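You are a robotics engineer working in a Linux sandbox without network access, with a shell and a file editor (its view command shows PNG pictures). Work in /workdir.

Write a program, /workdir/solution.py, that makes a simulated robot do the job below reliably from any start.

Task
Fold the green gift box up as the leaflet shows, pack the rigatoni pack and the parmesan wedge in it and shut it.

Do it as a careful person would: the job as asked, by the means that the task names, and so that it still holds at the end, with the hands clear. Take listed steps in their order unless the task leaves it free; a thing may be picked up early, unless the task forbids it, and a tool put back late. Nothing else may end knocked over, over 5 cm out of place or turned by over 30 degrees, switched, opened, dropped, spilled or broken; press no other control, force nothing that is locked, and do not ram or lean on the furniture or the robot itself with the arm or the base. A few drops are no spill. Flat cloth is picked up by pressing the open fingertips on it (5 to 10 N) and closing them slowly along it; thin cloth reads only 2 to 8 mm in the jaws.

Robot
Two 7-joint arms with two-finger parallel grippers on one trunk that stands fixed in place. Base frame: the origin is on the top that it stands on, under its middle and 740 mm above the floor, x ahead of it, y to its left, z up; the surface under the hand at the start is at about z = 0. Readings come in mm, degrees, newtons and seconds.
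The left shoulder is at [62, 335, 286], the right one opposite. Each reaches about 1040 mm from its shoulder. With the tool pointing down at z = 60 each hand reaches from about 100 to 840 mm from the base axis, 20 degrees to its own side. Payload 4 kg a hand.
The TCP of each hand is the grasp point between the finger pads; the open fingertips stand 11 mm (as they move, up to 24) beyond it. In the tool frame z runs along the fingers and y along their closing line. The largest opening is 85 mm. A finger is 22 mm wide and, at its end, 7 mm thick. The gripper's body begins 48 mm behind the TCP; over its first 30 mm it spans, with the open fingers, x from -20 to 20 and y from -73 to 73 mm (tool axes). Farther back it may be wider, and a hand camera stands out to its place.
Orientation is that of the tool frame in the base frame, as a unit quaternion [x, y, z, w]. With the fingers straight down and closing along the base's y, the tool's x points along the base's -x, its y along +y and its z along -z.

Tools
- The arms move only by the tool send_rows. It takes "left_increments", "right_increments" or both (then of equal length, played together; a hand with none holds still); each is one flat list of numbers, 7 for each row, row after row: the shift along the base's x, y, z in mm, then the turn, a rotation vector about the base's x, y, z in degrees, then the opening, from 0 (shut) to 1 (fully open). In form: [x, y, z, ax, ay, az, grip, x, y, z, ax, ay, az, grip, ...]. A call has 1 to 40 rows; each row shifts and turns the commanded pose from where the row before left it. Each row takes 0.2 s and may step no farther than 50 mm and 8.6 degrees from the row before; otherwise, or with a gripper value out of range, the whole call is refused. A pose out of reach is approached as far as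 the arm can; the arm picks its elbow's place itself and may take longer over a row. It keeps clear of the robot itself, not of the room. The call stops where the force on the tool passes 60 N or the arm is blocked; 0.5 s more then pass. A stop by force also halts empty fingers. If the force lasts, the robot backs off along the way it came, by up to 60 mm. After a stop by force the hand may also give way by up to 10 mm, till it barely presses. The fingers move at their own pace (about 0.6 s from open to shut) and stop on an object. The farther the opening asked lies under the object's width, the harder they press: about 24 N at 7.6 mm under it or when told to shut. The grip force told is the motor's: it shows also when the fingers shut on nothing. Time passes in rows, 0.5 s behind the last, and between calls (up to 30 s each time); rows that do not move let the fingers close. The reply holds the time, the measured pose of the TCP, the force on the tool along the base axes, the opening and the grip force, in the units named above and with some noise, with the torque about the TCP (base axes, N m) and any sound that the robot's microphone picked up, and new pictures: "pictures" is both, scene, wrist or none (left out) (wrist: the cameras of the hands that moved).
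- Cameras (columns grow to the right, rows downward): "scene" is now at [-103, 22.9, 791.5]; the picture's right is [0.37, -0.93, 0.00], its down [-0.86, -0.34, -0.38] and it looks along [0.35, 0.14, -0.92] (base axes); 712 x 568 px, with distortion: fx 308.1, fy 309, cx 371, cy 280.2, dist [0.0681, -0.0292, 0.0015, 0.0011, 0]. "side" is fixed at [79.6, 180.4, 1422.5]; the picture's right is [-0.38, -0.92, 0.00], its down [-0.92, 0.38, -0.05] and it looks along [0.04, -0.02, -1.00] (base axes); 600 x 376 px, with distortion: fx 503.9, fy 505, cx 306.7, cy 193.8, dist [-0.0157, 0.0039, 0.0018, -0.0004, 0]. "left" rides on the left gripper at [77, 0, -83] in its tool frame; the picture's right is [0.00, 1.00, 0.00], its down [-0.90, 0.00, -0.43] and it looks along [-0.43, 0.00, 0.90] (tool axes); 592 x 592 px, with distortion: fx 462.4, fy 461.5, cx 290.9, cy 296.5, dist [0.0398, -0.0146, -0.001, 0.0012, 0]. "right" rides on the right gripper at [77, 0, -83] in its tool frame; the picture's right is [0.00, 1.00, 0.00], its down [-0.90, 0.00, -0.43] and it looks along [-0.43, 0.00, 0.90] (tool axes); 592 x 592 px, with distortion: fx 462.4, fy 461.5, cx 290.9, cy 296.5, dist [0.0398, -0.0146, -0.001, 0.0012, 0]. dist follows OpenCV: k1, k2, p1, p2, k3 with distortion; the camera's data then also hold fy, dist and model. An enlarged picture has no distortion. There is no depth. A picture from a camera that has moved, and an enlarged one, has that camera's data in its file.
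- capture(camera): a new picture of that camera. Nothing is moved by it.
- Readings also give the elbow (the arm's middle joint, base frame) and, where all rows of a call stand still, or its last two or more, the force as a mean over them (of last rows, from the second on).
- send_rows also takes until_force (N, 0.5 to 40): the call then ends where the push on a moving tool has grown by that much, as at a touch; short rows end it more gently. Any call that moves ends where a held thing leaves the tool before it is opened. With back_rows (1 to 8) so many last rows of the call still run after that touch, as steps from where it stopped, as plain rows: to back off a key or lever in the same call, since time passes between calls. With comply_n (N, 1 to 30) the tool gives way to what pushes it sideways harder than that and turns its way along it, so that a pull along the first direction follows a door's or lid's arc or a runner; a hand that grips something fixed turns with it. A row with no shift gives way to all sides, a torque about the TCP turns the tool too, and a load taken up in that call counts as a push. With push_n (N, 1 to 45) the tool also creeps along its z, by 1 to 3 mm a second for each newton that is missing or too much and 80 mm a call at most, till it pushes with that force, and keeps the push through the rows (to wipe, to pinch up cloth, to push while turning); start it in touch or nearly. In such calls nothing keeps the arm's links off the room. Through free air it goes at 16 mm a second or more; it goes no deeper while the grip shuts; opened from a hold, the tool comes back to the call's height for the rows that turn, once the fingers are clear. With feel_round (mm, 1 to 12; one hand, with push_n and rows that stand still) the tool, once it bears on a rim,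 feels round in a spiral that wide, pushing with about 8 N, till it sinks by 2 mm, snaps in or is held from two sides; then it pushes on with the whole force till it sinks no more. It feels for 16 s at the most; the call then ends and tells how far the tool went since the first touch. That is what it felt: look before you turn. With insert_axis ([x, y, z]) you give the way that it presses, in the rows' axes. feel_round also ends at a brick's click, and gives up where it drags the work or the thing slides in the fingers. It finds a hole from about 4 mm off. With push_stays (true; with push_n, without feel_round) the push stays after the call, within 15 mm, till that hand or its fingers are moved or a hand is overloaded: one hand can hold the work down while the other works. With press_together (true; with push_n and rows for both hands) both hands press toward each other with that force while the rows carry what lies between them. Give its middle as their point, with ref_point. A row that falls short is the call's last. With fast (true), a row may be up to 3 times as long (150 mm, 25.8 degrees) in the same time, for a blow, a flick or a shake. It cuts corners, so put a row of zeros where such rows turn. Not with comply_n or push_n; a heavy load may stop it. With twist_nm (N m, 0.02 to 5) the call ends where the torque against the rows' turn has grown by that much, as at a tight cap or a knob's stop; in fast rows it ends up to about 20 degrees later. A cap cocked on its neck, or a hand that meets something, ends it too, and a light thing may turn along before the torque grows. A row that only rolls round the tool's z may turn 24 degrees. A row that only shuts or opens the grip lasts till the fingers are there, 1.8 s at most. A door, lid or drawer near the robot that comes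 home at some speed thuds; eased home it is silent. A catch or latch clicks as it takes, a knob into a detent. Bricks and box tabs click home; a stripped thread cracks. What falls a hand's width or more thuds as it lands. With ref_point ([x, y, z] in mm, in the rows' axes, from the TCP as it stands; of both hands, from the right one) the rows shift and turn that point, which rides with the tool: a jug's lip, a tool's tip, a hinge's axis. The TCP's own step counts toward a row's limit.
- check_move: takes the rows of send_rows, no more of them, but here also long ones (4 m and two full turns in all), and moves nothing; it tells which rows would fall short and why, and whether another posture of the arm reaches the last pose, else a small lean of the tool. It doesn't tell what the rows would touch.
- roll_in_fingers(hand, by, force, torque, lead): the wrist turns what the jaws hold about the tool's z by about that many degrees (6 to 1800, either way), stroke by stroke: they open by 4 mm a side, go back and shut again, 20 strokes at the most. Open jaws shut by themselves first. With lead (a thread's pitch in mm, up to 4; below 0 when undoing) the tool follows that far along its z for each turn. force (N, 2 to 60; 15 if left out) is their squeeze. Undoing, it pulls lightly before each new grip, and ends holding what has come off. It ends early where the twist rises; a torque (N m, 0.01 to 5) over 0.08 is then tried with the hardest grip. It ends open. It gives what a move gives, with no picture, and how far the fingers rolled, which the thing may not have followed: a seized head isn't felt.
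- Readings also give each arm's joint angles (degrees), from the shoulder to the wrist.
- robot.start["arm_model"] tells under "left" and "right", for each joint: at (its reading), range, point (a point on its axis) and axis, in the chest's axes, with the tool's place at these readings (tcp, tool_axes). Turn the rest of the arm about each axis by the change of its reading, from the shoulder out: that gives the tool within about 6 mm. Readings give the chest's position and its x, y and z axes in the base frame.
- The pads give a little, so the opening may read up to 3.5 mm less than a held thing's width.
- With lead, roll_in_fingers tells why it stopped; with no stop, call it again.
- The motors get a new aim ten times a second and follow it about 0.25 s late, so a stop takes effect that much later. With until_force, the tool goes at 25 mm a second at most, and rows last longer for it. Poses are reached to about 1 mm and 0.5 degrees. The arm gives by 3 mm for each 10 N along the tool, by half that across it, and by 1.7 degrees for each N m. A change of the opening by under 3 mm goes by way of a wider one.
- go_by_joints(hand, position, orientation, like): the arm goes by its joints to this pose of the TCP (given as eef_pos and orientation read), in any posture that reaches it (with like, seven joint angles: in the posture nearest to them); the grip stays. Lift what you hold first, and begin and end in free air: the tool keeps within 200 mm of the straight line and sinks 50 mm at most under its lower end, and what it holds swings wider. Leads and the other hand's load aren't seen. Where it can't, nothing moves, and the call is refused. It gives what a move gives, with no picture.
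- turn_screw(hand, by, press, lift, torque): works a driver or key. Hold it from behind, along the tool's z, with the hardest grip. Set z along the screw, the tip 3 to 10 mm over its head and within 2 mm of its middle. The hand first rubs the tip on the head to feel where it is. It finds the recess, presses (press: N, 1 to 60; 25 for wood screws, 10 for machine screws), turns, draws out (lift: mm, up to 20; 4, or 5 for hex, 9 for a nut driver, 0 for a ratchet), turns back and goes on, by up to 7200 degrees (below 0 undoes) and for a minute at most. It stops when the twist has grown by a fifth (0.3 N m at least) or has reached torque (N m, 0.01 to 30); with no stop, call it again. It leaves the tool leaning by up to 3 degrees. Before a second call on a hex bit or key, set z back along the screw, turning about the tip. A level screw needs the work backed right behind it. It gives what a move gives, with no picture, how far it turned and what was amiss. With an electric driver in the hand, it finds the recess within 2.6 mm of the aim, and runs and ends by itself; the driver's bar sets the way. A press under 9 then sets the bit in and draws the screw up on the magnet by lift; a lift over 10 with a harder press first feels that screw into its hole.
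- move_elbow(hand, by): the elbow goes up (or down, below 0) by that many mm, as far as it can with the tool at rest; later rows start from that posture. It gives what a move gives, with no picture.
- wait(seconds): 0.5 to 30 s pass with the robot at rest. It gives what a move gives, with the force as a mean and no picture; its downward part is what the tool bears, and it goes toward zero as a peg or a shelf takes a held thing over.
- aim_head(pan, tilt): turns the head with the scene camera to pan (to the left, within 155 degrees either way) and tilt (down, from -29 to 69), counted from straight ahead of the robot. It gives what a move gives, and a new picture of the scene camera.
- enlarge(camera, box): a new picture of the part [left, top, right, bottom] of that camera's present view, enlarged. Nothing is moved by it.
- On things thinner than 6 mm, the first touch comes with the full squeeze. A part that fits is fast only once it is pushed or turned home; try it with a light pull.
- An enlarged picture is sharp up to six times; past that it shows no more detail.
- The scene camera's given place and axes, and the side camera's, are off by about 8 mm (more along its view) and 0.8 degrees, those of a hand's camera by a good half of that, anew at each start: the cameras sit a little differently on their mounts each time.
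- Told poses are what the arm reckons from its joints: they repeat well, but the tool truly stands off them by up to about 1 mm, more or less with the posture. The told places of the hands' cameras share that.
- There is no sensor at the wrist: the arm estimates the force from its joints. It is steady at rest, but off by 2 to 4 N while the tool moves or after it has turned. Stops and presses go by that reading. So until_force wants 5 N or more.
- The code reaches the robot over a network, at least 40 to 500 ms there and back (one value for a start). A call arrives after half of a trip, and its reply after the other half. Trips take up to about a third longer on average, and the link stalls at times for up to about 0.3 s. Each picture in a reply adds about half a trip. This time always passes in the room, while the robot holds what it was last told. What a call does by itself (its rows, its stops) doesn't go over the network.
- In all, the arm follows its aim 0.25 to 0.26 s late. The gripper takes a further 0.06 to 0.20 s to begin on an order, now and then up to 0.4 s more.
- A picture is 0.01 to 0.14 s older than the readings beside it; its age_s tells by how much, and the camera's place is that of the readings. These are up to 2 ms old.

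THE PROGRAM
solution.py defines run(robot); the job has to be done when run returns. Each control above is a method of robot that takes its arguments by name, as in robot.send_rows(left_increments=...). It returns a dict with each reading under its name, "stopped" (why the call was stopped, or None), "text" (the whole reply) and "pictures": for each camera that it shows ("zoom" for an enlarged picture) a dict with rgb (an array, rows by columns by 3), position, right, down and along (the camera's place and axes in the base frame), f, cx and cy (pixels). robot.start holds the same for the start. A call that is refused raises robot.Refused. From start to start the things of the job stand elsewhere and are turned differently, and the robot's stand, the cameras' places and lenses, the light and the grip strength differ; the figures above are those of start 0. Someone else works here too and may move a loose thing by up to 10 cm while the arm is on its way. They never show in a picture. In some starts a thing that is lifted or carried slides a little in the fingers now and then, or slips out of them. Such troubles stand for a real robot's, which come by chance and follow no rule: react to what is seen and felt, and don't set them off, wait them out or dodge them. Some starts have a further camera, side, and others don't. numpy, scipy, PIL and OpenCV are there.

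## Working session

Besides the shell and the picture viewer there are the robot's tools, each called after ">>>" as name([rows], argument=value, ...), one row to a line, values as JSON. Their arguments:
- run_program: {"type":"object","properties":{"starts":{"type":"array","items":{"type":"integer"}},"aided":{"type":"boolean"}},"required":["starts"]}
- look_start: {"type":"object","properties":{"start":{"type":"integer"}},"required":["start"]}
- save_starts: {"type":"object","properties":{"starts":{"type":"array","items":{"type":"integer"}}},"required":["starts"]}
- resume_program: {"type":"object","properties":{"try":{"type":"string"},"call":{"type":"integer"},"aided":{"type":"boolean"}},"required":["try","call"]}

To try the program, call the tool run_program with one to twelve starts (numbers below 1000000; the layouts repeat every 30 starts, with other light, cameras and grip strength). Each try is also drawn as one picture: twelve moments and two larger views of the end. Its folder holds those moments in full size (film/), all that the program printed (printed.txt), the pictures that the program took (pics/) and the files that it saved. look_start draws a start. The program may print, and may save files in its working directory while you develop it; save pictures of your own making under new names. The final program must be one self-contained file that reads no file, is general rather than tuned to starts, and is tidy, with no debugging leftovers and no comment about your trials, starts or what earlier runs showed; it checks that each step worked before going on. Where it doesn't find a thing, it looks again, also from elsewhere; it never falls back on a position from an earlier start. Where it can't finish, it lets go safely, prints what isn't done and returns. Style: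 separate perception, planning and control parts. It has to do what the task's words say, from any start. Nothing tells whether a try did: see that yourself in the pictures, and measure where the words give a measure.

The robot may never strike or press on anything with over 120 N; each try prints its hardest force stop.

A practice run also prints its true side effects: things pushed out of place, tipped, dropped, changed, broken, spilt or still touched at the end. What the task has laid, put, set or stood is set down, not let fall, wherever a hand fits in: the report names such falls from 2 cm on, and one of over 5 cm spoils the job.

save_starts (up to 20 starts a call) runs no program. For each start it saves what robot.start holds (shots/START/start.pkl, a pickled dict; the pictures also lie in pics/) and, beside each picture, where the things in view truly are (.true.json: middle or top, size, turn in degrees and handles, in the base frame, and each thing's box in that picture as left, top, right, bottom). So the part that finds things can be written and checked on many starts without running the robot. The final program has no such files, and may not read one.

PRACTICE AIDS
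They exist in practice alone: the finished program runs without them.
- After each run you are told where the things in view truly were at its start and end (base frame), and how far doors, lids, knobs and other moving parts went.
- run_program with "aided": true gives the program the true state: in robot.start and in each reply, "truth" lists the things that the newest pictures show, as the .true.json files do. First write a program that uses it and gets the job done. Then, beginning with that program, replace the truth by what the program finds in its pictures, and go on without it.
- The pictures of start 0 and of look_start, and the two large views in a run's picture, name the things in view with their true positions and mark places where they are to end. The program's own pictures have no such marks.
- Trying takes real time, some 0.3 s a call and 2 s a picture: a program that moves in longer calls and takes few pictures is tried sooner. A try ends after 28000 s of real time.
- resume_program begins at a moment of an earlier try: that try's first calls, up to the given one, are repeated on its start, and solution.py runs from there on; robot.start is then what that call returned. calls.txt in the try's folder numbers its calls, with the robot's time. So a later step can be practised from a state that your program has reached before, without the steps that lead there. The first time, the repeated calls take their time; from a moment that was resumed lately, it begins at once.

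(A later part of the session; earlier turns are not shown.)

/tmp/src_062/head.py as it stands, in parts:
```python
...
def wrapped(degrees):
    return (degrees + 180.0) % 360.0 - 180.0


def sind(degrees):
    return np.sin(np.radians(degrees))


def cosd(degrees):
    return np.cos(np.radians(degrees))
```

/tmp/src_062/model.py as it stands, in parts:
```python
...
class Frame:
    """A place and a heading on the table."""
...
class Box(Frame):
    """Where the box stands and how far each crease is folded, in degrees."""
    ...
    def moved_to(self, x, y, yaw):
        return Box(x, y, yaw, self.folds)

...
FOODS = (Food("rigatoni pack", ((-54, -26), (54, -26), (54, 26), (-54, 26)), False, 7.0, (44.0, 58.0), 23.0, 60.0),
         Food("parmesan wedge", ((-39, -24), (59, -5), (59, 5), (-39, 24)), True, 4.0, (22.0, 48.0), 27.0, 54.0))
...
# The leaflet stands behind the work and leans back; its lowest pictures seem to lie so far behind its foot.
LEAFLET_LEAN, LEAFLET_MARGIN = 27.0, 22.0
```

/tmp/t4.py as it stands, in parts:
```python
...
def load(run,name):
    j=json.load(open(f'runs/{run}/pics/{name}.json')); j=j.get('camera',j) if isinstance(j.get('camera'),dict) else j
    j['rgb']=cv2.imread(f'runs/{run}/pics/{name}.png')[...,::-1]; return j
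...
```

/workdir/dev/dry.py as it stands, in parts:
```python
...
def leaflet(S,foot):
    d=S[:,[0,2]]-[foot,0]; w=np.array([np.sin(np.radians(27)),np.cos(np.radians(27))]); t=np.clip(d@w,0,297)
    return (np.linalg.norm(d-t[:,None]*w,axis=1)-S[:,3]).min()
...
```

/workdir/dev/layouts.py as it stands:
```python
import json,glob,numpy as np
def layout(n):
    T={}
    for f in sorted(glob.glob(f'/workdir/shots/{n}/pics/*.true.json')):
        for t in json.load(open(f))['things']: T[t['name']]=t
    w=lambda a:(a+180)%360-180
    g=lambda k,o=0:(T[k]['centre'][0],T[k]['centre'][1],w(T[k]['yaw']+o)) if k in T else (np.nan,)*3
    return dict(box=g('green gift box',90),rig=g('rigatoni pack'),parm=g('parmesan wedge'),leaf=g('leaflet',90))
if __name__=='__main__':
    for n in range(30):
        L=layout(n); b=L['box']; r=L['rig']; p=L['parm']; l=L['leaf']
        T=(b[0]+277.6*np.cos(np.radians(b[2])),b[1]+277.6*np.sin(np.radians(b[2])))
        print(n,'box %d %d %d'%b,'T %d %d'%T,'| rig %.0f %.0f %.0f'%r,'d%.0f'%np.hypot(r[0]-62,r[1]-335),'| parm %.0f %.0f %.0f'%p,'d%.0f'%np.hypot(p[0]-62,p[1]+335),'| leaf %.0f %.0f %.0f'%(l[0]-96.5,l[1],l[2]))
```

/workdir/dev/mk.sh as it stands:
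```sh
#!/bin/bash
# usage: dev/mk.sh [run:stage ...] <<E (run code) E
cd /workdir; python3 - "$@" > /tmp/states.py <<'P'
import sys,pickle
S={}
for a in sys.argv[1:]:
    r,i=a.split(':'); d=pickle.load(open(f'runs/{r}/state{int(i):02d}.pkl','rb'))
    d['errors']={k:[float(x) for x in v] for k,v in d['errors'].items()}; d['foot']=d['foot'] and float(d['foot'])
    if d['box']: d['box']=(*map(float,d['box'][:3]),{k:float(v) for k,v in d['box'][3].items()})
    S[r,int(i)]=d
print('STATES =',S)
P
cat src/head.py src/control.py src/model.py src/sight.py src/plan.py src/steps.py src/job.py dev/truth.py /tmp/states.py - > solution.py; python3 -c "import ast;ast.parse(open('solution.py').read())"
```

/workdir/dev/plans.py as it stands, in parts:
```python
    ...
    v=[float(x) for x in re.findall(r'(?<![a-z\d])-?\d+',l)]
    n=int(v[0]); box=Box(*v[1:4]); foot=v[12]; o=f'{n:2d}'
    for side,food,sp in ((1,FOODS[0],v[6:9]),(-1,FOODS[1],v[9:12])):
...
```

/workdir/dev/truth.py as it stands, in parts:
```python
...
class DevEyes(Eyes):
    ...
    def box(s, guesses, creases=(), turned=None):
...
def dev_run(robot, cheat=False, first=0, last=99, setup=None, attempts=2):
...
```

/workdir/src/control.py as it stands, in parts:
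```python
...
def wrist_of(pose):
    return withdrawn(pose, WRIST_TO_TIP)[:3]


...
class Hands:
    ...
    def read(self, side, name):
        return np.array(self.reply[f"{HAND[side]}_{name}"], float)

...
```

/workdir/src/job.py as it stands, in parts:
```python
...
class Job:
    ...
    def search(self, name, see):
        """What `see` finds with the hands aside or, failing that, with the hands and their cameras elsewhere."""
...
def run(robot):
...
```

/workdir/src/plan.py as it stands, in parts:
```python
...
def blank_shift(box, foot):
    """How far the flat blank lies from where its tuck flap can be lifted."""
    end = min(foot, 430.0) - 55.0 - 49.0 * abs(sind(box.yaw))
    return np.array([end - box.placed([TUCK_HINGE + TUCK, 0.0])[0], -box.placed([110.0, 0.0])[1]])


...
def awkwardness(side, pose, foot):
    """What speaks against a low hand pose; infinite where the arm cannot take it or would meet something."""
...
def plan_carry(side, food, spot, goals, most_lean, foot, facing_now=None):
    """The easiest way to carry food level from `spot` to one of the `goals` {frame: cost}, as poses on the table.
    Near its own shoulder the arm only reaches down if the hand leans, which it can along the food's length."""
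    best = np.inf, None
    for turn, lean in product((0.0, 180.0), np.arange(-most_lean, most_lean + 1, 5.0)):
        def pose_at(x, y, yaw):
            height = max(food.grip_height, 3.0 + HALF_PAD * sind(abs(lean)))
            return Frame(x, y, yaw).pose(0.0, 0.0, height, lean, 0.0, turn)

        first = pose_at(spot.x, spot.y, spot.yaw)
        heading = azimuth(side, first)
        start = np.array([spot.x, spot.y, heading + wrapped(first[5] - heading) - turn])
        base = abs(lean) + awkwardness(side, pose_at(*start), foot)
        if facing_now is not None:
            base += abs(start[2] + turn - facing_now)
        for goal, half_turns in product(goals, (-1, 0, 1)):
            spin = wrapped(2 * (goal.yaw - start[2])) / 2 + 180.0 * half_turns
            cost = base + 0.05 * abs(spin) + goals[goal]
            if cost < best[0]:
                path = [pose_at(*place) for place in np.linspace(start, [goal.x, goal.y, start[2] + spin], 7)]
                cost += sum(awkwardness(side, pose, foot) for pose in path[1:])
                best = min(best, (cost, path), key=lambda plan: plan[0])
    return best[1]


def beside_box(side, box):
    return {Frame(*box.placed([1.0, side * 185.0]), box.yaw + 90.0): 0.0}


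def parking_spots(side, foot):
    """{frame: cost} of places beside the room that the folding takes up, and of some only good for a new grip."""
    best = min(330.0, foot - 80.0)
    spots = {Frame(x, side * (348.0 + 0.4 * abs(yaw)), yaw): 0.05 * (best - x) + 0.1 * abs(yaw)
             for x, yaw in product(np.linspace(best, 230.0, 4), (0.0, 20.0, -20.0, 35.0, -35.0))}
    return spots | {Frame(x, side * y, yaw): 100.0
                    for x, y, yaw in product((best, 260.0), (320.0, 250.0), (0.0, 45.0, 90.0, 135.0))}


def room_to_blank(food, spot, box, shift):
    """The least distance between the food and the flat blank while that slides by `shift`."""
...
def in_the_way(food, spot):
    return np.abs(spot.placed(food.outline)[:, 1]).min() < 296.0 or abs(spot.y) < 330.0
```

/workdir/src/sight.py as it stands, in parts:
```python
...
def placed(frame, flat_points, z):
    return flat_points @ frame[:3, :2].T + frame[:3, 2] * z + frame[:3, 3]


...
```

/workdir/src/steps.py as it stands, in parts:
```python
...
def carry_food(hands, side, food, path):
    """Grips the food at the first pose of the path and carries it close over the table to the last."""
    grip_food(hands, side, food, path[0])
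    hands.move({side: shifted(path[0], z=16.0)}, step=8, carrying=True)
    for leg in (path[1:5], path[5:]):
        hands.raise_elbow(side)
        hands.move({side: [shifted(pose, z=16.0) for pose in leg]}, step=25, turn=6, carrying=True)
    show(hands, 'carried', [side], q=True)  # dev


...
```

```bash
cd /workdir && cat > /tmp/t2.py <<'E'
import sys; sys.path.insert(0,'dev')
from lib import *
import json,re
for f in sorted(glob.glob('runs/06[23]_start*/state13.pkl')):
    n=int(re.search(r'start(\d+)',f).group(1)); d=pickle.load(open(f,'rb'))
    L=None
    for g in glob.glob(f'shots/{n%30}/pics/*.true.json'):
        t=json.load(open(g)); t=t if isinstance(t,list) else t.get('things',t)
        for x in t:
            if x['name']=='leaflet': L=x
    a=wrapped(2*(L['yaw']+90))/2; c=np.array(L['centre'][:2]); fr=Frame(*c,a)
    ends=fr.placed([[-96.5,210],[-96.5,-210]])
    print(n%30,n,'measured',d['foot'],'yaw',a,'left end',ends[0].round(),'right end',ends[1].round(),'least-measured %.0f'%(ends[:,0].min()-d['foot']))
E
python3 /tmp/t2.py | sort -n
```

```text
0 60 measured 404.0 yaw 3.0 left end [394. 282.] right end [ 416. -138.] least-measured -10
5 95 measured 402.0 yaw 7.0 left end [382.  47.] right end [ 433. -370.] least-measured -20
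8 68 measured 368.0 yaw 2.0 left end [362. 412.] right end [377.  -8.] least-measured -6
9 69 measured 404.0 yaw -3.0 left end [423. 245.] right end [ 401. -175.] least-measured -3
9 99 measured 404.0 yaw -3.0 left end [423. 245.] right end [ 401. -175.] least-measured -3
10 100 measured 374.0 yaw 2.0 left end [369. 350.] right end [384. -70.] least-measured -5
12 72 measured 408.0 yaw 1.0 left end [405. 389.] right end [412. -31.] least-measured -3
13 73 measured 406.0 yaw 2.0 left end [400. 261.] right end [ 415. -159.] least-measured -6
14 74 measured 400.0 yaw 7.0 left end [385. 278.] right end [ 436. -139.] least-measured -15
17 107 measured 408.0 yaw 5.0 left end [393. 201.] right end [ 429. -218.] least-measured -15
18 108 measured 418.0 yaw -2.0 left end [430.  19.] right end [ 415. -401.] least-measured -3
20 110 measured 374.0 yaw 1.0 left end [372. 458.] right end [379.  38.] least-measured -2
20 80 measured 376.0 yaw 1.0 left end [372. 458.] right end [379.  38.] least-measured -4
21 81 measured 426.0 yaw -1.0 left end [434. 378.] right end [427. -42.] least-measured 1
22 82 measured 436.0 yaw 0.0 left end [436. 362.] right end [436. -58.] least-measured 0
24 114 measured 366.0 yaw 5.0 left end [354. 377.] right end [390. -42.] least-measured -12
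24 84 measured 370.0 yaw 5.0 left end [354. 377.] right end [390. -42.] least-measured -16
26 116 measured 406.0 yaw 5.0 left end [391.  -0.] right end [ 427. -419.] least-measured -15
26 86 measured 406.0 yaw 5.0 left end [391.  -0.] right end [ 427. -419.] least-measured -15
27 117 measured 416.0 yaw 3.0 left end [409. 239.] right end [ 431. -181.] least-measured -7
28 118 measured 434.0 yaw 1.0 left end [431. -38.] right end [ 438. -458.] least-measured -3
28 88 measured 436.0 yaw 1.0 left end [431. -38.] right end [ 438. -458.] least-measured -5
```

```bash
cd /workdir && python3 - <<'E'
import re
p='src/plan.py'; s=open(p).read()
s=s.replace('''    Near its own shoulder the arm only reaches down if the hand leans, which it can along the food's length."""''','''    The food first comes away from the leaflet. Near its own shoulder the arm only reaches down if the hand leans,
    which it can along the food's length."""''')
s=s.replace('''        base = abs(lean) + awkwardness(side, pose_at(*start), foot)
''','''        clear = np.minimum(start, [foot - FOOD_TO_LEAFLET, np.inf, np.inf])
        lift = [pose_at(*start), pose_at(*clear)]
        base = abs(lean) + max(awkwardness(side, pose, foot) for pose in lift)
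''')
s=s.replace('''                path = [pose_at(*place) for place in np.linspace(start, [goal.x, goal.y, start[2] + spin], 7)]
                cost += sum(awkwardness(side, pose, foot) for pose in path[1:])
                best = min(best, (cost, path), key=lambda plan: plan[0])
''','''                way = [pose_at(*place) for place in np.linspace(clear, [goal.x, goal.y, start[2] + spin], 7)[1:]]
                cost += sum(awkwardness(side, pose, foot) for pose in way)
                best = min(best, (cost, lift + way), key=lambda plan: plan[0])
''')
s=s.replace("best = min(330.0, foot - 80.0)","best = min(330.0, foot - FOOD_TO_LEAFLET)")
open(p,'w').write(s)
p='src/model.py'; s=open(p).read()
s=s.replace('''LEAFLET_LEAN, LEAFLET_MARGIN = 27.0, 22.0
''','''LEAFLET_LEAN, LEAFLET_MARGIN = 27.0, 22.0
# Food whose middle keeps so far before that foot clears the leaflet, also where that stands askew.
FOOD_TO_LEAFLET = 92.0
''')
open(p,'w').write(s)
p='src/steps.py'; s=open(p).read()
s=s.replace("for leg in (path[1:5], path[5:]):","for leg in (path[1:6], path[6:]):")
open(p,'w').write(s)
E
sed -i 's/foot=v\[12\]/foot=v[12]-4/' dev/plans.py; time python3 dev/plans.py
```

```text
 0 | pack[l20 w501>71 f2>-90 y185] |[l15 w139>313 f35>35 y362] pack[l10 w329>127 f35>90 y185]
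 1 |[l10 w276>329 f-30>-35 y362] pack[l10 w329>127 f-35>-90 y185] |[l10 w92>329 f137>35 y362] pack[l10 w329>127 f35>90 y185]
 2 | pack[l5 w452>156 f54>-90 y185] |[l10 w49>329 f33>35 y362] pack[l10 w329>127 f35>90 y185]
 3 | pack[l5 w391>156 f57>-90 y185] |[l10 w189>329 f117>35 y362] pack[l10 w329>127 f35>90 y185]
 4 |[l10 w284>329 f16>-35 y362] pack[l10 w329>127 f-35>-90 y185] |[l10 w161>329 f100>35 y362] pack[l10 w329>127 f35>90 y185]
 5 |[l10 w68>329 f-86>-35 y362] pack[l10 w329>127 f-35>-90 y185] | pack[l5 w434>156 f-40>90 y185]
 6 |[l10 w253>329 f-14>-35 y362] pack[l10 w329>127 f-35>-90 y185] |[l10 w96>329 f79>35 y362] pack[l10 w329>127 f35>90 y185]
 7 |[l25 w564>109 f73>-90 y250][l10 w192>329 f-90>-35 y362] pack[l10 w329>127 f-35>-90 y185] |[l10 w107>329 f73>35 y362] pack[l10 w329>127 f35>90 y185]
 8 |[l40 w229>239 f119>145 y362] pack[l20 w297>71 f-35>-90 y185] |[l15 w79>327 f23>20 y356] pack[l15 w327>99 f20>90 y185]
 9 |[l15 w120>313 f-40>-35 y362] pack[l10 w329>127 f-35>-90 y185] |[l0 w307>348 f-8>0 y348] pack[l5 w348>214 f-0>-90 y185]
10 | pack[l20 w474>71 f18>-90 y185] |[l10 w50>329 f149>35 y362] pack[l10 w329>127 f35>90 y185]
11 | pack[l5 w494>156 f138>-90 y185] |[l10 w94>329 f35>35 y362] pack[l10 w329>127 f35>90 y185]
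12 | pack[l10 w427>127 f80>-90 y185] |[l10 w73>329 f98>35 y362] pack[l10 w329>127 f35>90 y185]
13 |[l10 w260>329 f-93>-35 y362] pack[l10 w329>127 f-35>-90 y185] | pack[l20 w280>71 f49>90 y185]
14 |[l10 w279>329 f-68>-35 y362] pack[l10 w329>127 f-35>-90 y185] |[l10 w125>329 f-3>35 y362] pack[l10 w329>127 f35>90 y185]
15 |[l5 w278>345 f101>-35 y362] pack[l10 w329>127 f-35>-90 y185] |[l15 w14>313 f110>35 y362] pack[l10 w329>127 f35>90 y185]
16 |[l10 w249>329 f-13>-35 y362] pack[l10 w329>127 f-35>-90 y185] |[l10 w210>329 f82>35 y362] pack[l10 w329>127 f35>90 y185]
17 |[l20 w224>317 f7>-20 y356] pack[l15 w327>99 f-20>-90 y185] | pack[l10 w375>127 f-35>90 y185]
18 |[l35 w344>252 f38>-35 y362] pack[l15 w313>99 f-35>-90 y185] | pack[l15 w456>99 f11>90 y185]
19 | pack[l15 w549>99 f98>-90 y185] |[l10 w95>329 f8>35 y362] pack[l10 w329>127 f35>90 y185]
20 |[l45 w243>85 f115>90 y320][l25 w179>281 f-90>-35 y362] pack[l15 w313>99 f-35>-90 y185] |[l10 w1>329 f118>35 y362] pack[l10 w329>127 f35>90 y185]
21 | pack[l0 w495>185 f40>90 y185] |[l10 w31>329 f97>35 y362] pack[l10 w329>127 f35>90 y185]
22 | pack[l20 w513>71 f33>-90 y185] |[l40 w260>401 f147>135 y250][l10 w291>329 f-45>35 y362] pack[l10 w329>127 f35>90 y185]
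23 | pack[l0 w444>185 f5>90 y185] |[l10 w88>329 f80>35 y362] pack[l10 w329>127 f35>90 y185]
24 | pack[l10 w534>127 f77>-90 y185] |[l10 w54>329 f88>35 y362] pack[l10 w329>127 f35>90 y185]
25 |[l10 w92>329 f-76>-35 y362] pack[l10 w329>127 f-35>-90 y185] |[l10 w267>329 f74>35 y362] pack[l10 w329>127 f35>90 y185]
26 |[l10 w138>329 f-163>-35 y362] pack[l10 w329>127 f-35>-90 y185] | pack[l20 w352>71 f26>90 y185]
27 |[l10 w152>329 f-59>-35 y362] pack[l10 w329>127 f-35>-90 y185] | pack[l0 w357>185 f-98>-90 y185]
28 |[l10 w63>329 f-186>-35 y362] pack[l10 w329>127 f-35>-90 y185] | pack[l10 w437>127 f-39>90 y185]
29 | pack[l0 w356>185 f12>90 y185] |[l10 w82>329 f1>35 y362] pack[l10 w329>127 f35>90 y185]
real	0m48.601s
user	0m48.798s
sys	0m0.088s
```

```bash
cd /workdir && cat > dev/mc.py <<'E'
import sys; sys.path.insert(0,'dev')
from lib import *
import subprocess,re
rng=np.random.default_rng(int(sys.argv[1])); n_=0; bad=0
for l in subprocess.run(['python3','dev/layouts.py'],capture_output=True,text=True).stdout.splitlines():
    v=[float(x) for x in re.findall(r'(?<![a-z\d])-?\d+',l)]
    n=int(v[0]); box=Box(*v[1:4]); foot=v[12]-4
    for side,food,sp in ((1,FOODS[0],v[6:9]),(-1,FOODS[1],v[9:12])):
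      for k_ in range(2):
        a=rng.uniform(0,360); r=rng.uniform(50,100); spot=Frame(sp[0]+r*cosd(a),sp[1]+r*sind(a),sp[2]+rng.uniform(-10,10)); s0=spot
        if room_to_blank(food,spot,box,np.zeros(2))<0: continue
        shift=blank_shift(box,foot); steps=''; n_+=1
        def packable(s): return plan_carry(side,food,s,beside_box(side,Frame(min(300,foot-85),0,0)),20.0,foot)
        def lean(p): return np.hypot(*p[0][3:5])
        def desc(p): return f'[l{lean(p):.0f} w{abs(wrist_of(p[0])[1]):.0f}>{abs(wrist_of(p[-1])[1]):.0f} f{p[0][5]:.0f}>{p[-1][5]:.0f} y{abs(p[-1][1]):.0f}]'
        for b,sh,ok in ((box,shift,lambda s: room_to_blank(food,s,box,shift)>min(25,room_to_blank(food,s,box,np.zeros(2))-3)),(box.moved_to(box.x+shift[0],box.y+shift[1],box.yaw),np.zeros(2),lambda s: not in_the_way(food,s) and packable(s) is not None)):
            for k in range(4):
                if ok(spot): break
                goals={g:c for g,c in parking_spots(side,foot).items() if room_to_blank(food,g,b,sh)>25}
                p=plan_carry(side,food,spot,goals,50.0,foot)
                if p is None: steps+=' NONE'; break
                steps+=desc(p); spot=Frame(*p[-1][:2],p[-1][5])
            else: steps+=' NONE-LOOP'
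        if 'NONE' in steps or 'l45' in steps or 'l50' in steps: bad+='NONE' in steps; print(n,food.name,'%.0f %.0f %.0f'%(s0.x,s0.y,s0.yaw),foot,steps,flush=True)
print(n_,bad)
E
(python3 dev/mc.py 1 > /tmp/mc1.txt & python3 dev/mc.py 2 > /tmp/mc2.txt; wait); cat /tmp/mc1.txt /tmp/mc2.txt
```

```text
0 rigatoni pack 154 490 -185 400.0 [l50 w467>70 f175>45 y250][l10 w291>329 f45>-35 y362]
10 rigatoni pack 138 493 15 372.0 [l45 w556>84 f195>45 y250][l10 w291>336 f45>-20 y356]
15 parmesan wedge 88 -151 113 410.0  NONE NONE
18 rigatoni pack 125 201 -133 418.0  NONE NONE
109 2
3 parmesan wedge 415 -307 121 402.0 [l45 w105>227 f-59>-145 y362]
8 rigatoni pack 143 409 112 366.0 [l50 w645>505 f-68>-90 y250][l15 w164>327 f-90>-20 y356]
102 0
```

```bash
cd /workdir
dev/mk.sh <<'E'
def run(robot): dev_run(robot, attempts=6)
E
```

```text
(no output)
```

>>> run_program(starts=[144,128,142,130,140,127,125,146,148,138,120,139])

```text
start 144: the program ran to its end; ended at 1438 s after 552 calls; force stops 2, the hardest at 60 N; side effects: none; picture: runs/065_start144/film.png
truly, at the start (base frame, mm): green gift box middle [48.0, 167.0, 2.0], turned -58.0 degrees; rigatoni pack middle [318.0, 478.0, 10.0], turned 77.0 degrees; green gift box inside top [51.0, 169.0, 3.0], turned -58.0 degrees; parmesan wedge middle [306.0, -4.0, 9.0], turned 88.0 degrees; leaflet middle [468.0, 176.0, 133.0], turned -85.0 degrees; green gift box right lid wing middle [245.0, 171.0, 2.0], turned to 0.0 degrees (shut 90.0, open 0.0); green gift box right back ear middle [177.0, 119.0, 2.0], turned to 0.0 degrees (shut 90.0, open 0.0); green gift box right inner wall middle [148.0, 6.0, 2.0], turned to 0.0 degrees (shut 90.0, open 0.0); green gift box right wall top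 middle [130.0, 35.0, 2.0], turned to 0.0 degrees (shut 90.0, open 0.0); green gift box tuck flap middle [260.0, 298.0, 2.0], turned to -0.0 degrees (shut 90.0, open 0.0); green gift box right outer wall middle [111.0, 65.0, 2.0], turned to -0.0 degrees (shut 90.0, open 0.0); green gift box lid middle [192.0, 256.0, 2.0], turned to -0.0 degrees (shut 90.0, open 0.0)
truly, at the end (base frame, mm): green gift box middle [279.0, -1.0, 2.0], turned -89.0 degrees; rigatoni pack middle [281.0, -1.0, 13.0], turned -89.0 degrees; green gift box inside top [283.0, -1.0, 3.0], turned -89.0 degrees; parmesan wedge middle [281.0, 13.0, 31.0], turned 92.0 degrees; green gift box left wall top middle [277.0, 84.0, 64.0], turned to 91.6 degrees (shut 90.0, open 0.0); green gift box right wall top middle [281.0, -86.0, 65.0], turned to 83.8 degrees (shut 90.0, open 0.0); green gift box left outer wall middle [277.0, 87.0, 33.0], turned to 89.6 degrees (shut 90.0, open 0.0); green gift box left lid wing middle [278.0, 74.0, 39.0], turned to 94.8 degrees (shut 90.0, open 0.0); green gift box left inner wall middle [277.0, 80.0, 33.0], turned to 87.7 degrees (shut 90.0, open 0.0); green gift box left back ear middle [306.0, 85.0, 31.0], turned to 89.5 degrees (shut 90.0, open 0.0); leaflet middle [468.0, 176.0, 133.0], turned -85.0 degrees; green gift box left front ear middle [246.0, 83.0, 32.0], turned to 89.5 degrees (shut 90.0, open 0.0); green gift box right outer wall middle [281.0, -90.0, 33.0], turned to 89.6 degrees (shut 90.0, open 0.0); green gift box right lid wing middle [282.0, -76.0, 39.0], turned to 93.9 degrees (shut 90.0, open 0.0); green gift box right inner wall middle [281.0, -82.0, 34.0], turned to 95.5 degrees (shut 90.0, open 0.0); green gift box right front ear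 middle [250.0, -87.0, 32.0], turned to 89.5 degrees (shut 90.0, open 0.0)
truly, parts that move: green gift box right lid wing turns from 90 (shut) to 0 (open) degrees: 0 at the start, -1.2 to 158.3 on the way, 93.9 at the end; green gift box right back ear turns from 90 (shut) to 0 (open) degrees: 0 at the start, -28 to 146.9 on the way, 89.4 at the end; green gift box right inner wall turns from 90 (shut) to 0 (open) degrees: 0 at the start, 0 to 137.6 on the way, 95.5 at the end; green gift box right wall top turns from 90 (shut) to 0 (open) degrees: 0 at the start, -0.8 to 85.9 on the way, 83.8 at the end; green gift box tuck flap turns from 90 (shut) to 0 (open) degrees: -0 at the start, -7.3 to 119.8 on the way, 88.3 at the end; green gift box right outer wall turns from 90 (shut) to 0 (open) degrees: -0 at the start, -5.8 to 90.5 on the way, 89.6 at the end; green gift box lid turns from 90 (shut) to 0 (open) degrees: -0 at the start, -42.5 to 91.4 on the way, 91.3 at the end; green gift box back wall turns from 90 (shut) to 0 (open) degrees: -0 at the start, -0.1 to 148.3 on the way, 91.2 at the end
fold the front wall: stopped in row 2 (right hand): the force on the tool passed its limit at 60 N (the readings are from after the stop); the commanded pose is now the measured one
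fold the front wall: stopped in row 3 (right hand): the force on the tool passed its limit at 60 N (the readings are from after the stop); the commanded pose is now the measured one
stand the walls upright: it found no way there; nothing moved
done 551

start 128: the program ran to its end; ended at 1355 s after 483 calls; force stops 0; side effects: none; picture: runs/065_start128/film.png
truly, at the start (base frame, mm): green gift box middle [38.0, 162.0, 2.0], turned -101.0 degrees; rigatoni pack middle [192.0, 416.0, 10.0], turned 119.0 degrees; green gift box inside top [41.0, 162.0, 3.0], turned -101.0 degrees; parmesan wedge middle [143.0, -113.0, 9.0], turned -157.0 degrees; leaflet middle [466.0, 205.0, 133.0], turned -88.0 degrees; green gift box tuck flap middle [282.0, 113.0, 2.0], turned to -0.0 degrees (shut 90.0, open 0.0); green gift box right lid wing middle [184.0, 31.0, 2.0], turned to 0.0 degrees (shut 90.0, open 0.0); green gift box lid middle [204.0, 129.0, 2.0], turned to -0.0 degrees (shut 90.0, open 0.0); green gift box left lid wing middle [224.0, 227.0, 2.0], turned to 0.0 degrees (shut 90.0, open 0.0); green gift box right back ear middle [98.0, 39.0, 2.0], turned to 0.0 degrees (shut 90.0, open 0.0); green gift box back wall middle [122.0, 145.0, 2.0], turned to -0.0 degrees (shut 90.0, open 0.0); green gift box left back ear middle [141.0, 252.0, 2.0], turned to 0.0 degrees (shut 90.0, open 0.0)
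truly, at the end (base frame, mm): green gift box middle [282.0, -1.0, 2.0], turned -91.0 degrees; rigatoni pack middle [282.0, -5.0, 13.0], turned 89.0 degrees; green gift box inside top [286.0, -1.0, 3.0], turned -91.0 degrees; parmesan wedge middle [286.0, -11.0, 31.0], turned -90.0 degrees; green gift box left wall top middle [283.0, 84.0, 64.0], turned to 91.3 degrees (shut 90.0, open 0.0); green gift box right wall top middle [281.0, -86.0, 65.0], turned to 88.1 degrees (shut 90.0, open 0.0); green gift box left outer wall middle [284.0, 87.0, 33.0], turned to 89.6 degrees (shut 90.0, open 0.0); leaflet middle [466.0, 205.0, 133.0], turned -88.0 degrees; green gift box left lid wing middle [284.0, 74.0, 39.0], turned to 95.1 degrees (shut 90.0, open 0.0); green gift box left inner wall middle [283.0, 80.0, 33.0], turned to 88.1 degrees (shut 90.0, open 0.0); green gift box left front ear middle [253.0, 84.0, 32.0], turned to 89.5 degrees (shut 90.0, open 0.0); green gift box left back ear middle [313.0, 84.0, 31.0], turned to 89.5 degrees (shut 90.0, open 0.0); green gift box right outer wall middle [281.0, -90.0, 33.0], turned to 89.6 degrees (shut 90.0, open 0.0); green gift box right lid wing middle [283.0, -76.0, 39.0], turned to 94.8 degrees (shut 90.0, open 0.0); green gift box right inner wall middle [282.0, -83.0, 34.0], turned to 91.3 degrees (shut 90.0, open 0.0); green gift box right front ear middle [251.0, -86.0, 32.0], turned to 89.5 degrees (shut 90.0, open 0.0)
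truly, parts that move: green gift box tuck flap turns from 90 (shut) to 0 (open) degrees: -0 at the start, -8.4 to 119.3 on the way, 88.3 at the end; green gift box right lid wing turns from 90 (shut) to 0 (open) degrees: 0 at the start, 0 to 159.3 on the way, 94.8 at the end; green gift box lid turns from 90 (shut) to 0 (open) degrees: -0 at the start, -41.9 to 91.3 on the way, 91.3 at the end; green gift box left lid wing turns from 90 (shut) to 0 (open) degrees: 0 at the start, -1.1 to 159.7 on the way, 95.1 at the end; green gift box right back ear turns from 90 (shut) to 0 (open) degrees: 0 at the start, -28.6 to 147.6 on the way, 89.5 at the end; green gift box back wall turns from 90 (shut) to 0 (open) degrees: -0 at the start, -0.1 to 148.4 on the way, 91.2 at the end; green gift box left back ear turns from 90 (shut) to 0 (open) degrees: 0 at the start, -28.6 to 144.6 on the way, 89.5 at the end; green gift box left outer wall turns from 90 (shut) to 0 (open) degrees: -0 at the start, -4.7 to 90.5 on the way, 89.6 at the end
done 482

start 142: the program ran to its end; ended at 777 s after 246 calls; force stops 0; side effects: none; picture: runs/065_start142/film.png
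truly, at the start (base frame, mm): green gift box middle [135.0, 137.0, 2.0], turned -108.0 degrees; rigatoni pack middle [195.0, 451.0, 10.0], turned -147.0 degrees; green gift box inside top [139.0, 136.0, 3.0], turned -108.0 degrees; parmesan wedge middle [144.0, -143.0, 9.0], turned 147.0 degrees; leaflet middle [533.0, 152.0, 133.0], turned -90.0 degrees; green gift box tuck flap middle [373.0, 62.0, 2.0], turned to -0.0 degrees (shut 90.0, open 0.0); green gift box lid middle [297.0, 86.0, 2.0], turned to -0.0 degrees (shut 90.0, open 0.0); green gift box right lid wing middle [267.0, -9.0, 2.0], turned to 0.0 degrees (shut 90.0, open 0.0); green gift box left lid wing middle [327.0, 182.0, 2.0], turned to 0.0 degrees (shut 90.0, open 0.0); green gift box back wall middle [217.0, 111.0, 2.0], turned to -0.0 degrees (shut 90.0, open 0.0); green gift box right back ear middle [182.0, 8.0, 2.0], turned to 0.0 degrees (shut 90.0, open 0.0); green gift box left back ear middle [248.0, 216.0, 2.0], turned to 0.0 degrees (shut 90.0, open 0.0); green gift box right outer wall middle [99.0, 23.0, 2.0], turned to -0.0 degrees (shut 90.0, open 0.0); green gift box left outer wall middle [171.0, 252.0, 2.0], turned to -0.0 degrees (shut 90.0, open 0.0); green gift box right wall top middle [88.0, -10.0, 2.0], turned to 0.0 degrees (shut 90.0, open 0.0); green gift box left wall top middle [182.0, 285.0, 2.0], turned to 0.0 degrees (shut 90.0, open 0.0)
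truly, at the end (base frame, mm): green gift box middle [135.0, 137.0, 2.0], turned -108.0 degrees; rigatoni pack middle [195.0, 451.0, 10.0], turned -147.0 degrees; green gift box inside top [139.0, 136.0, 3.0], turned -108.0 degrees; parmesan wedge middle [144.0, -143.0, 9.0], turned 147.0 degrees; green gift box left back ear middle [248.0, 216.0, 2.0], turned to 0.0 degrees (shut 90.0, open 0.0); green gift box left lid wing middle [327.0, 182.0, 2.0], turned to 0.0 degrees (shut 90.0, open 0.0); green gift box left outer wall middle [171.0, 252.0, 2.0], turned to -0.0 degrees (shut 90.0, open 0.0); green gift box back wall middle [217.0, 111.0, 2.0], turned to -0.0 degrees (shut 90.0, open 0.0); green gift box left wall top middle [182.0, 285.0, 2.0], turned to 0.0 degrees (shut 90.0, open 0.0); green gift box lid middle [297.0, 86.0, 2.0], turned to -0.0 degrees (shut 90.0, open 0.0); green gift box left inner wall middle [192.0, 318.0, 2.0], turned to 0.0 degrees (shut 90.0, open 0.0); green gift box tuck flap middle [373.0, 62.0, 2.0], turned to -0.0 degrees (shut 90.0, open 0.0); leaflet middle [533.0, 152.0, 133.0], turned -90.0 degrees; green gift box left front ear middle [88.0, 266.0, 2.0], turned to -0.0 degrees (shut 90.0, open 0.0); green gift box right lid wing middle [267.0, -9.0, 2.0], turned to 0.0 degrees (shut 90.0, open 0.0); green gift box right back ear middle [182.0, 8.0, 2.0], turned to 0.0 degrees (shut 90.0, open 0.0)
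truly, parts that move: green gift box tuck flap turns from 90 (shut) to 0 (open) degrees: -0 at the start, -0 to -0 on the way, -0 at the end; green gift box lid turns from 90 (shut) to 0 (open) degrees: -0 at the start, -0 to -0 on the way, -0 at the end; green gift box right lid wing turns from 90 (shut) to 0 (open) degrees: 0 at the start, 0 to 0 on the way, 0 at the end; green gift box left lid wing turns from 90 (shut) to 0 (open) degrees: 0 at the start, 0 to 0 on the way, 0 at the end; green gift box back wall turns from 90 (shut) to 0 (open) degrees: -0 at the start, -0 to -0 on the way, -0 at the end; green gift box right back ear turns from 90 (shut) to 0 (open) degrees: 0 at the start, 0 to 0 on the way, 0 at the end; green gift box left back ear turns from 90 (shut) to 0 (open) degrees: 0 at the start, 0 to 0 on the way, 0 at the end; green gift box right outer wall turns from 90 (shut) to 0 (open) degrees: -0 at the start, -0 to -0 on the way, -0 at the end
take the parmesan wedge out of the blank's way: the parmesan wedge could not be closed in on
take the parmesan wedge out of the blank's way: the parmesan wedge could not be closed in on
take the parmesan wedge out of the blank's way: the parmesan wedge could not be closed in on
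take the parmesan wedge out of the blank's way: the parmesan wedge could not be closed in on
take the parmesan wedge out of the blank's way: the parmesan wedge could not be closed in on
take the parmesan wedge out of the blank's way: the parmesan wedge could not be closed in on
FAILED 2 take the parmesan wedge out of the blank's way call 243

start 130: the program ran to its end; ended at 1363 s after 502 calls; force stops 0; side effects: parmesan wedge was let fall 2 cm into its place; picture: runs/065_start130/film.png
truly, at the start (base frame, mm): green gift box middle [47.0, 159.0, 2.0], turned -85.0 degrees; rigatoni pack middle [186.0, 439.0, 10.0], turned 18.0 degrees; green gift box inside top [51.0, 159.0, 3.0], turned -85.0 degrees; parmesan wedge middle [281.0, -80.0, 9.0], turned -31.0 degrees; leaflet middle [473.0, 143.0, 133.0], turned -88.0 degrees; green gift box right lid wing middle [224.0, 74.0, 2.0], turned to 0.0 degrees (shut 90.0, open 0.0); green gift box tuck flap middle [295.0, 180.0, 2.0], turned to -0.0 degrees (shut 90.0, open 0.0); green gift box lid middle [216.0, 173.0, 2.0], turned to -0.0 degrees (shut 90.0, open 0.0); green gift box right back ear middle [140.0, 58.0, 2.0], turned to 0.0 degrees (shut 90.0, open 0.0); green gift box back wall middle [132.0, 166.0, 2.0], turned to -0.0 degrees (shut 90.0, open 0.0); green gift box left lid wing middle [207.0, 273.0, 2.0], turned to 0.0 degrees (shut 90.0, open 0.0); green gift box right inner wall middle [63.0, -30.0, 2.0], turned to 0.0 degrees (shut 90.0, open 0.0); green gift box right wall top middle [60.0, 5.0, 2.0], turned to 0.0 degrees (shut 90.0, open 0.0); green gift box right outer wall middle [57.0, 39.0, 2.0], turned to -0.0 degrees (shut 90.0, open 0.0)
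truly, at the end (base frame, mm): green gift box middle [282.0, -1.0, 2.0], turned -90.0 degrees; rigatoni pack middle [285.0, 13.0, 13.0], turned -86.0 degrees; green gift box inside top [286.0, -1.0, 3.0], turned -90.0 degrees; parmesan wedge middle [284.0, -36.0, 31.0], turned -44.0 degrees; green gift box left wall top middle [283.0, 84.0, 65.0], turned to 90.6 degrees (shut 90.0, open 0.0); green gift box right wall top middle [282.0, -86.0, 65.0], turned to 85.8 degrees (shut 90.0, open 0.0); green gift box left outer wall middle [283.0, 88.0, 33.0], turned to 89.6 degrees (shut 90.0, open 0.0); green gift box left lid wing middle [284.0, 75.0, 39.0], turned to 93.7 degrees (shut 90.0, open 0.0); green gift box left inner wall middle [283.0, 80.0, 34.0], turned to 88.8 degrees (shut 90.0, open 0.0); green gift box left front ear middle [252.0, 84.0, 32.0], turned to 89.5 degrees (shut 90.0, open 0.0); green gift box left back ear middle [312.0, 84.0, 31.0], turned to 89.5 degrees (shut 90.0, open 0.0); green gift box right outer wall middle [282.0, -89.0, 33.0], turned to 89.6 degrees (shut 90.0, open 0.0); green gift box right lid wing middle [283.0, -78.0, 39.0], turned to 89.1 degrees (shut 90.0, open 0.0); green gift box right inner wall middle [282.0, -82.0, 34.0], turned to 93.5 degrees (shut 90.0, open 0.0); green gift box right front ear middle [252.0, -86.0, 32.0], turned to 89.5 degrees (shut 90.0, open 0.0); leaflet middle [473.0, 143.0, 133.0], turned -88.0 degrees
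truly, parts that move: green gift box right lid wing turns from 90 (shut) to 0 (open) degrees: 0 at the start, 0 to 157.7 on the way, 89.1 at the end; green gift box tuck flap turns from 90 (shut) to 0 (open) degrees: -0 at the start, -7.8 to 118.5 on the way, 88.3 at the end; green gift box lid turns from 90 (shut) to 0 (open) degrees: -0 at the start, -41.3 to 91.3 on the way, 91.3 at the end; green gift box right back ear turns from 90 (shut) to 0 (open) degrees: 0 at the start, -27.8 to 143.5 on the way, 89.5 at the end; green gift box back wall turns from 90 (shut) to 0 (open) degrees: -0 at the start, -0.1 to 148.2 on the way, 91.2 at the end; green gift box left lid wing turns from 90 (shut) to 0 (open) degrees: 0 at the start, -6.9 to 157.6 on the way, 93.7 at the end; green gift box right inner wall turns from 90 (shut) to 0 (open) degrees: 0 at the start, 0 to 137.5 on the way, 93.5 at the end; green gift box right wall top turns from 90 (shut) to 0 (open) degrees: 0 at the start, 0 to 88.9 on the way, 85.8 at the end
pack the parmesan wedge: stopped in row 4 (right hand): the held thing left the tool; the commanded pose is now the measured one
pack the parmesan wedge: stopped in row 11 (right hand): the held thing left the tool; the commanded pose is now the measured one
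done 501

start 140: the program ran to its end; ended at 1381 s after 526 calls; force stops 0; side effects: none; picture: runs/065_start140/film.png
truly, at the start (base frame, mm): green gift box middle [35.0, 166.0, 2.0], turned -63.0 degrees; rigatoni pack middle [206.0, 456.0, 10.0], turned 115.0 degrees; green gift box inside top [39.0, 168.0, 3.0], turned -63.0 degrees; parmesan wedge middle [304.0, -52.0, 9.0], turned -62.0 degrees; leaflet middle [472.0, 250.0, 133.0], turned -89.0 degrees; green gift box right lid wing middle [232.0, 154.0, 2.0], turned to 0.0 degrees (shut 90.0, open 0.0); green gift box right back ear middle [159.0, 107.0, 2.0], turned to 0.0 degrees (shut 90.0, open 0.0); green gift box right inner wall middle [121.0, -2.0, 2.0], turned to 0.0 degrees (shut 90.0, open 0.0); green gift box right wall top middle [105.0, 28.0, 2.0], turned to 0.0 degrees (shut 90.0, open 0.0); green gift box tuck flap middle [257.0, 279.0, 2.0], turned to -0.0 degrees (shut 90.0, open 0.0); green gift box lid middle [186.0, 243.0, 2.0], turned to -0.0 degrees (shut 90.0, open 0.0); green gift box right outer wall middle [89.0, 59.0, 2.0], turned to -0.0 degrees (shut 90.0, open 0.0); green gift box back wall middle [111.0, 205.0, 2.0], turned to -0.0 degrees (shut 90.0, open 0.0); green gift box right front ear middle [9.0, 31.0, 2.0], turned to -0.0 degrees (shut 90.0, open 0.0)
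truly, at the end (base frame, mm): green gift box middle [283.0, -2.0, 2.0], turned -89.0 degrees; rigatoni pack middle [284.0, -1.0, 13.0], turned -89.0 degrees; green gift box inside top [287.0, -2.0, 3.0], turned -89.0 degrees; parmesan wedge middle [289.0, -12.0, 31.0], turned -88.0 degrees; green gift box left wall top middle [282.0, 83.0, 64.0], turned to 91.4 degrees (shut 90.0, open 0.0); green gift box right wall top middle [285.0, -88.0, 64.0], turned to 91.3 degrees (shut 90.0, open 0.0); green gift box left outer wall middle [282.0, 86.0, 33.0], turned to 89.6 degrees (shut 90.0, open 0.0); green gift box left lid wing middle [283.0, 72.0, 39.0], turned to 95.5 degrees (shut 90.0, open 0.0); green gift box left inner wall middle [282.0, 79.0, 33.0], turned to 88.0 degrees (shut 90.0, open 0.0); green gift box left front ear middle [251.0, 82.0, 32.0], turned to 89.5 degrees (shut 90.0, open 0.0); green gift box left back ear middle [311.0, 83.0, 31.0], turned to 89.5 degrees (shut 90.0, open 0.0); green gift box right outer wall middle [285.0, -91.0, 33.0], turned to 89.6 degrees (shut 90.0, open 0.0); leaflet middle [472.0, 250.0, 133.0], turned -89.0 degrees; green gift box right lid wing middle [286.0, -78.0, 39.0], turned to 93.8 degrees (shut 90.0, open 0.0); green gift box right inner wall middle [285.0, -84.0, 33.0], turned to 88.1 degrees (shut 90.0, open 0.0); green gift box right front ear middle [254.0, -88.0, 32.0], turned to 89.5 degrees (shut 90.0, open 0.0)
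truly, parts that move: green gift box right lid wing turns from 90 (shut) to 0 (open) degrees: 0 at the start, -1.1 to 157.9 on the way, 93.8 at the end; green gift box right back ear turns from 90 (shut) to 0 (open) degrees: 0 at the start, -29.4 to 145.1 on the way, 89.4 at the end; green gift box right inner wall turns from 90 (shut) to 0 (open) degrees: 0 at the start, 0 to 138.1 on the way, 88.1 at the end; green gift box right wall top turns from 90 (shut) to 0 (open) degrees: 0 at the start, -0.8 to 93.5 on the way, 91.3 at the end; green gift box tuck flap turns from 90 (shut) to 0 (open) degrees: -0 at the start, -7.3 to 119.6 on the way, 88.3 at the end; green gift box lid turns from 90 (shut) to 0 (open) degrees: -0 at the start, -43.6 to 91.3 on the way, 91.3 at the end; green gift box right outer wall turns from 90 (shut) to 0 (open) degrees: -0 at the start, -5.1 to 90.4 on the way, 89.6 at the end; green gift box back wall turns from 90 (shut) to 0 (open) degrees: -0 at the start, -0.1 to 148.6 on the way, 91.2 at the end
done 525

start 127: the program ran to its end; ended at 1339 s after 471 calls; force stops 0; side effects: none; picture: runs/065_start127/film.png
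truly, at the start (base frame, mm): green gift box middle [80.0, 157.0, 2.0], turned -91.0 degrees; rigatoni pack middle [180.0, 429.0, 10.0], turned 73.0 degrees; green gift box inside top [84.0, 157.0, 3.0], turned -91.0 degrees; parmesan wedge middle [362.0, -162.0, 9.0], turned -107.0 degrees; leaflet middle [519.0, 221.0, 133.0], turned -91.0 degrees; green gift box tuck flap middle [330.0, 154.0, 2.0], turned to -0.0 degrees (shut 90.0, open 0.0); green gift box right lid wing middle [248.0, 55.0, 2.0], turned to 0.0 degrees (shut 90.0, open 0.0); green gift box lid middle [250.0, 155.0, 2.0], turned to -0.0 degrees (shut 90.0, open 0.0); green gift box left lid wing middle [251.0, 255.0, 2.0], turned to 0.0 degrees (shut 90.0, open 0.0); green gift box right back ear middle [163.0, 47.0, 2.0], turned to 0.0 degrees (shut 90.0, open 0.0); green gift box back wall middle [166.0, 156.0, 2.0], turned to -0.0 degrees (shut 90.0, open 0.0); green gift box left back ear middle [166.0, 265.0, 2.0], turned to 0.0 degrees (shut 90.0, open 0.0)
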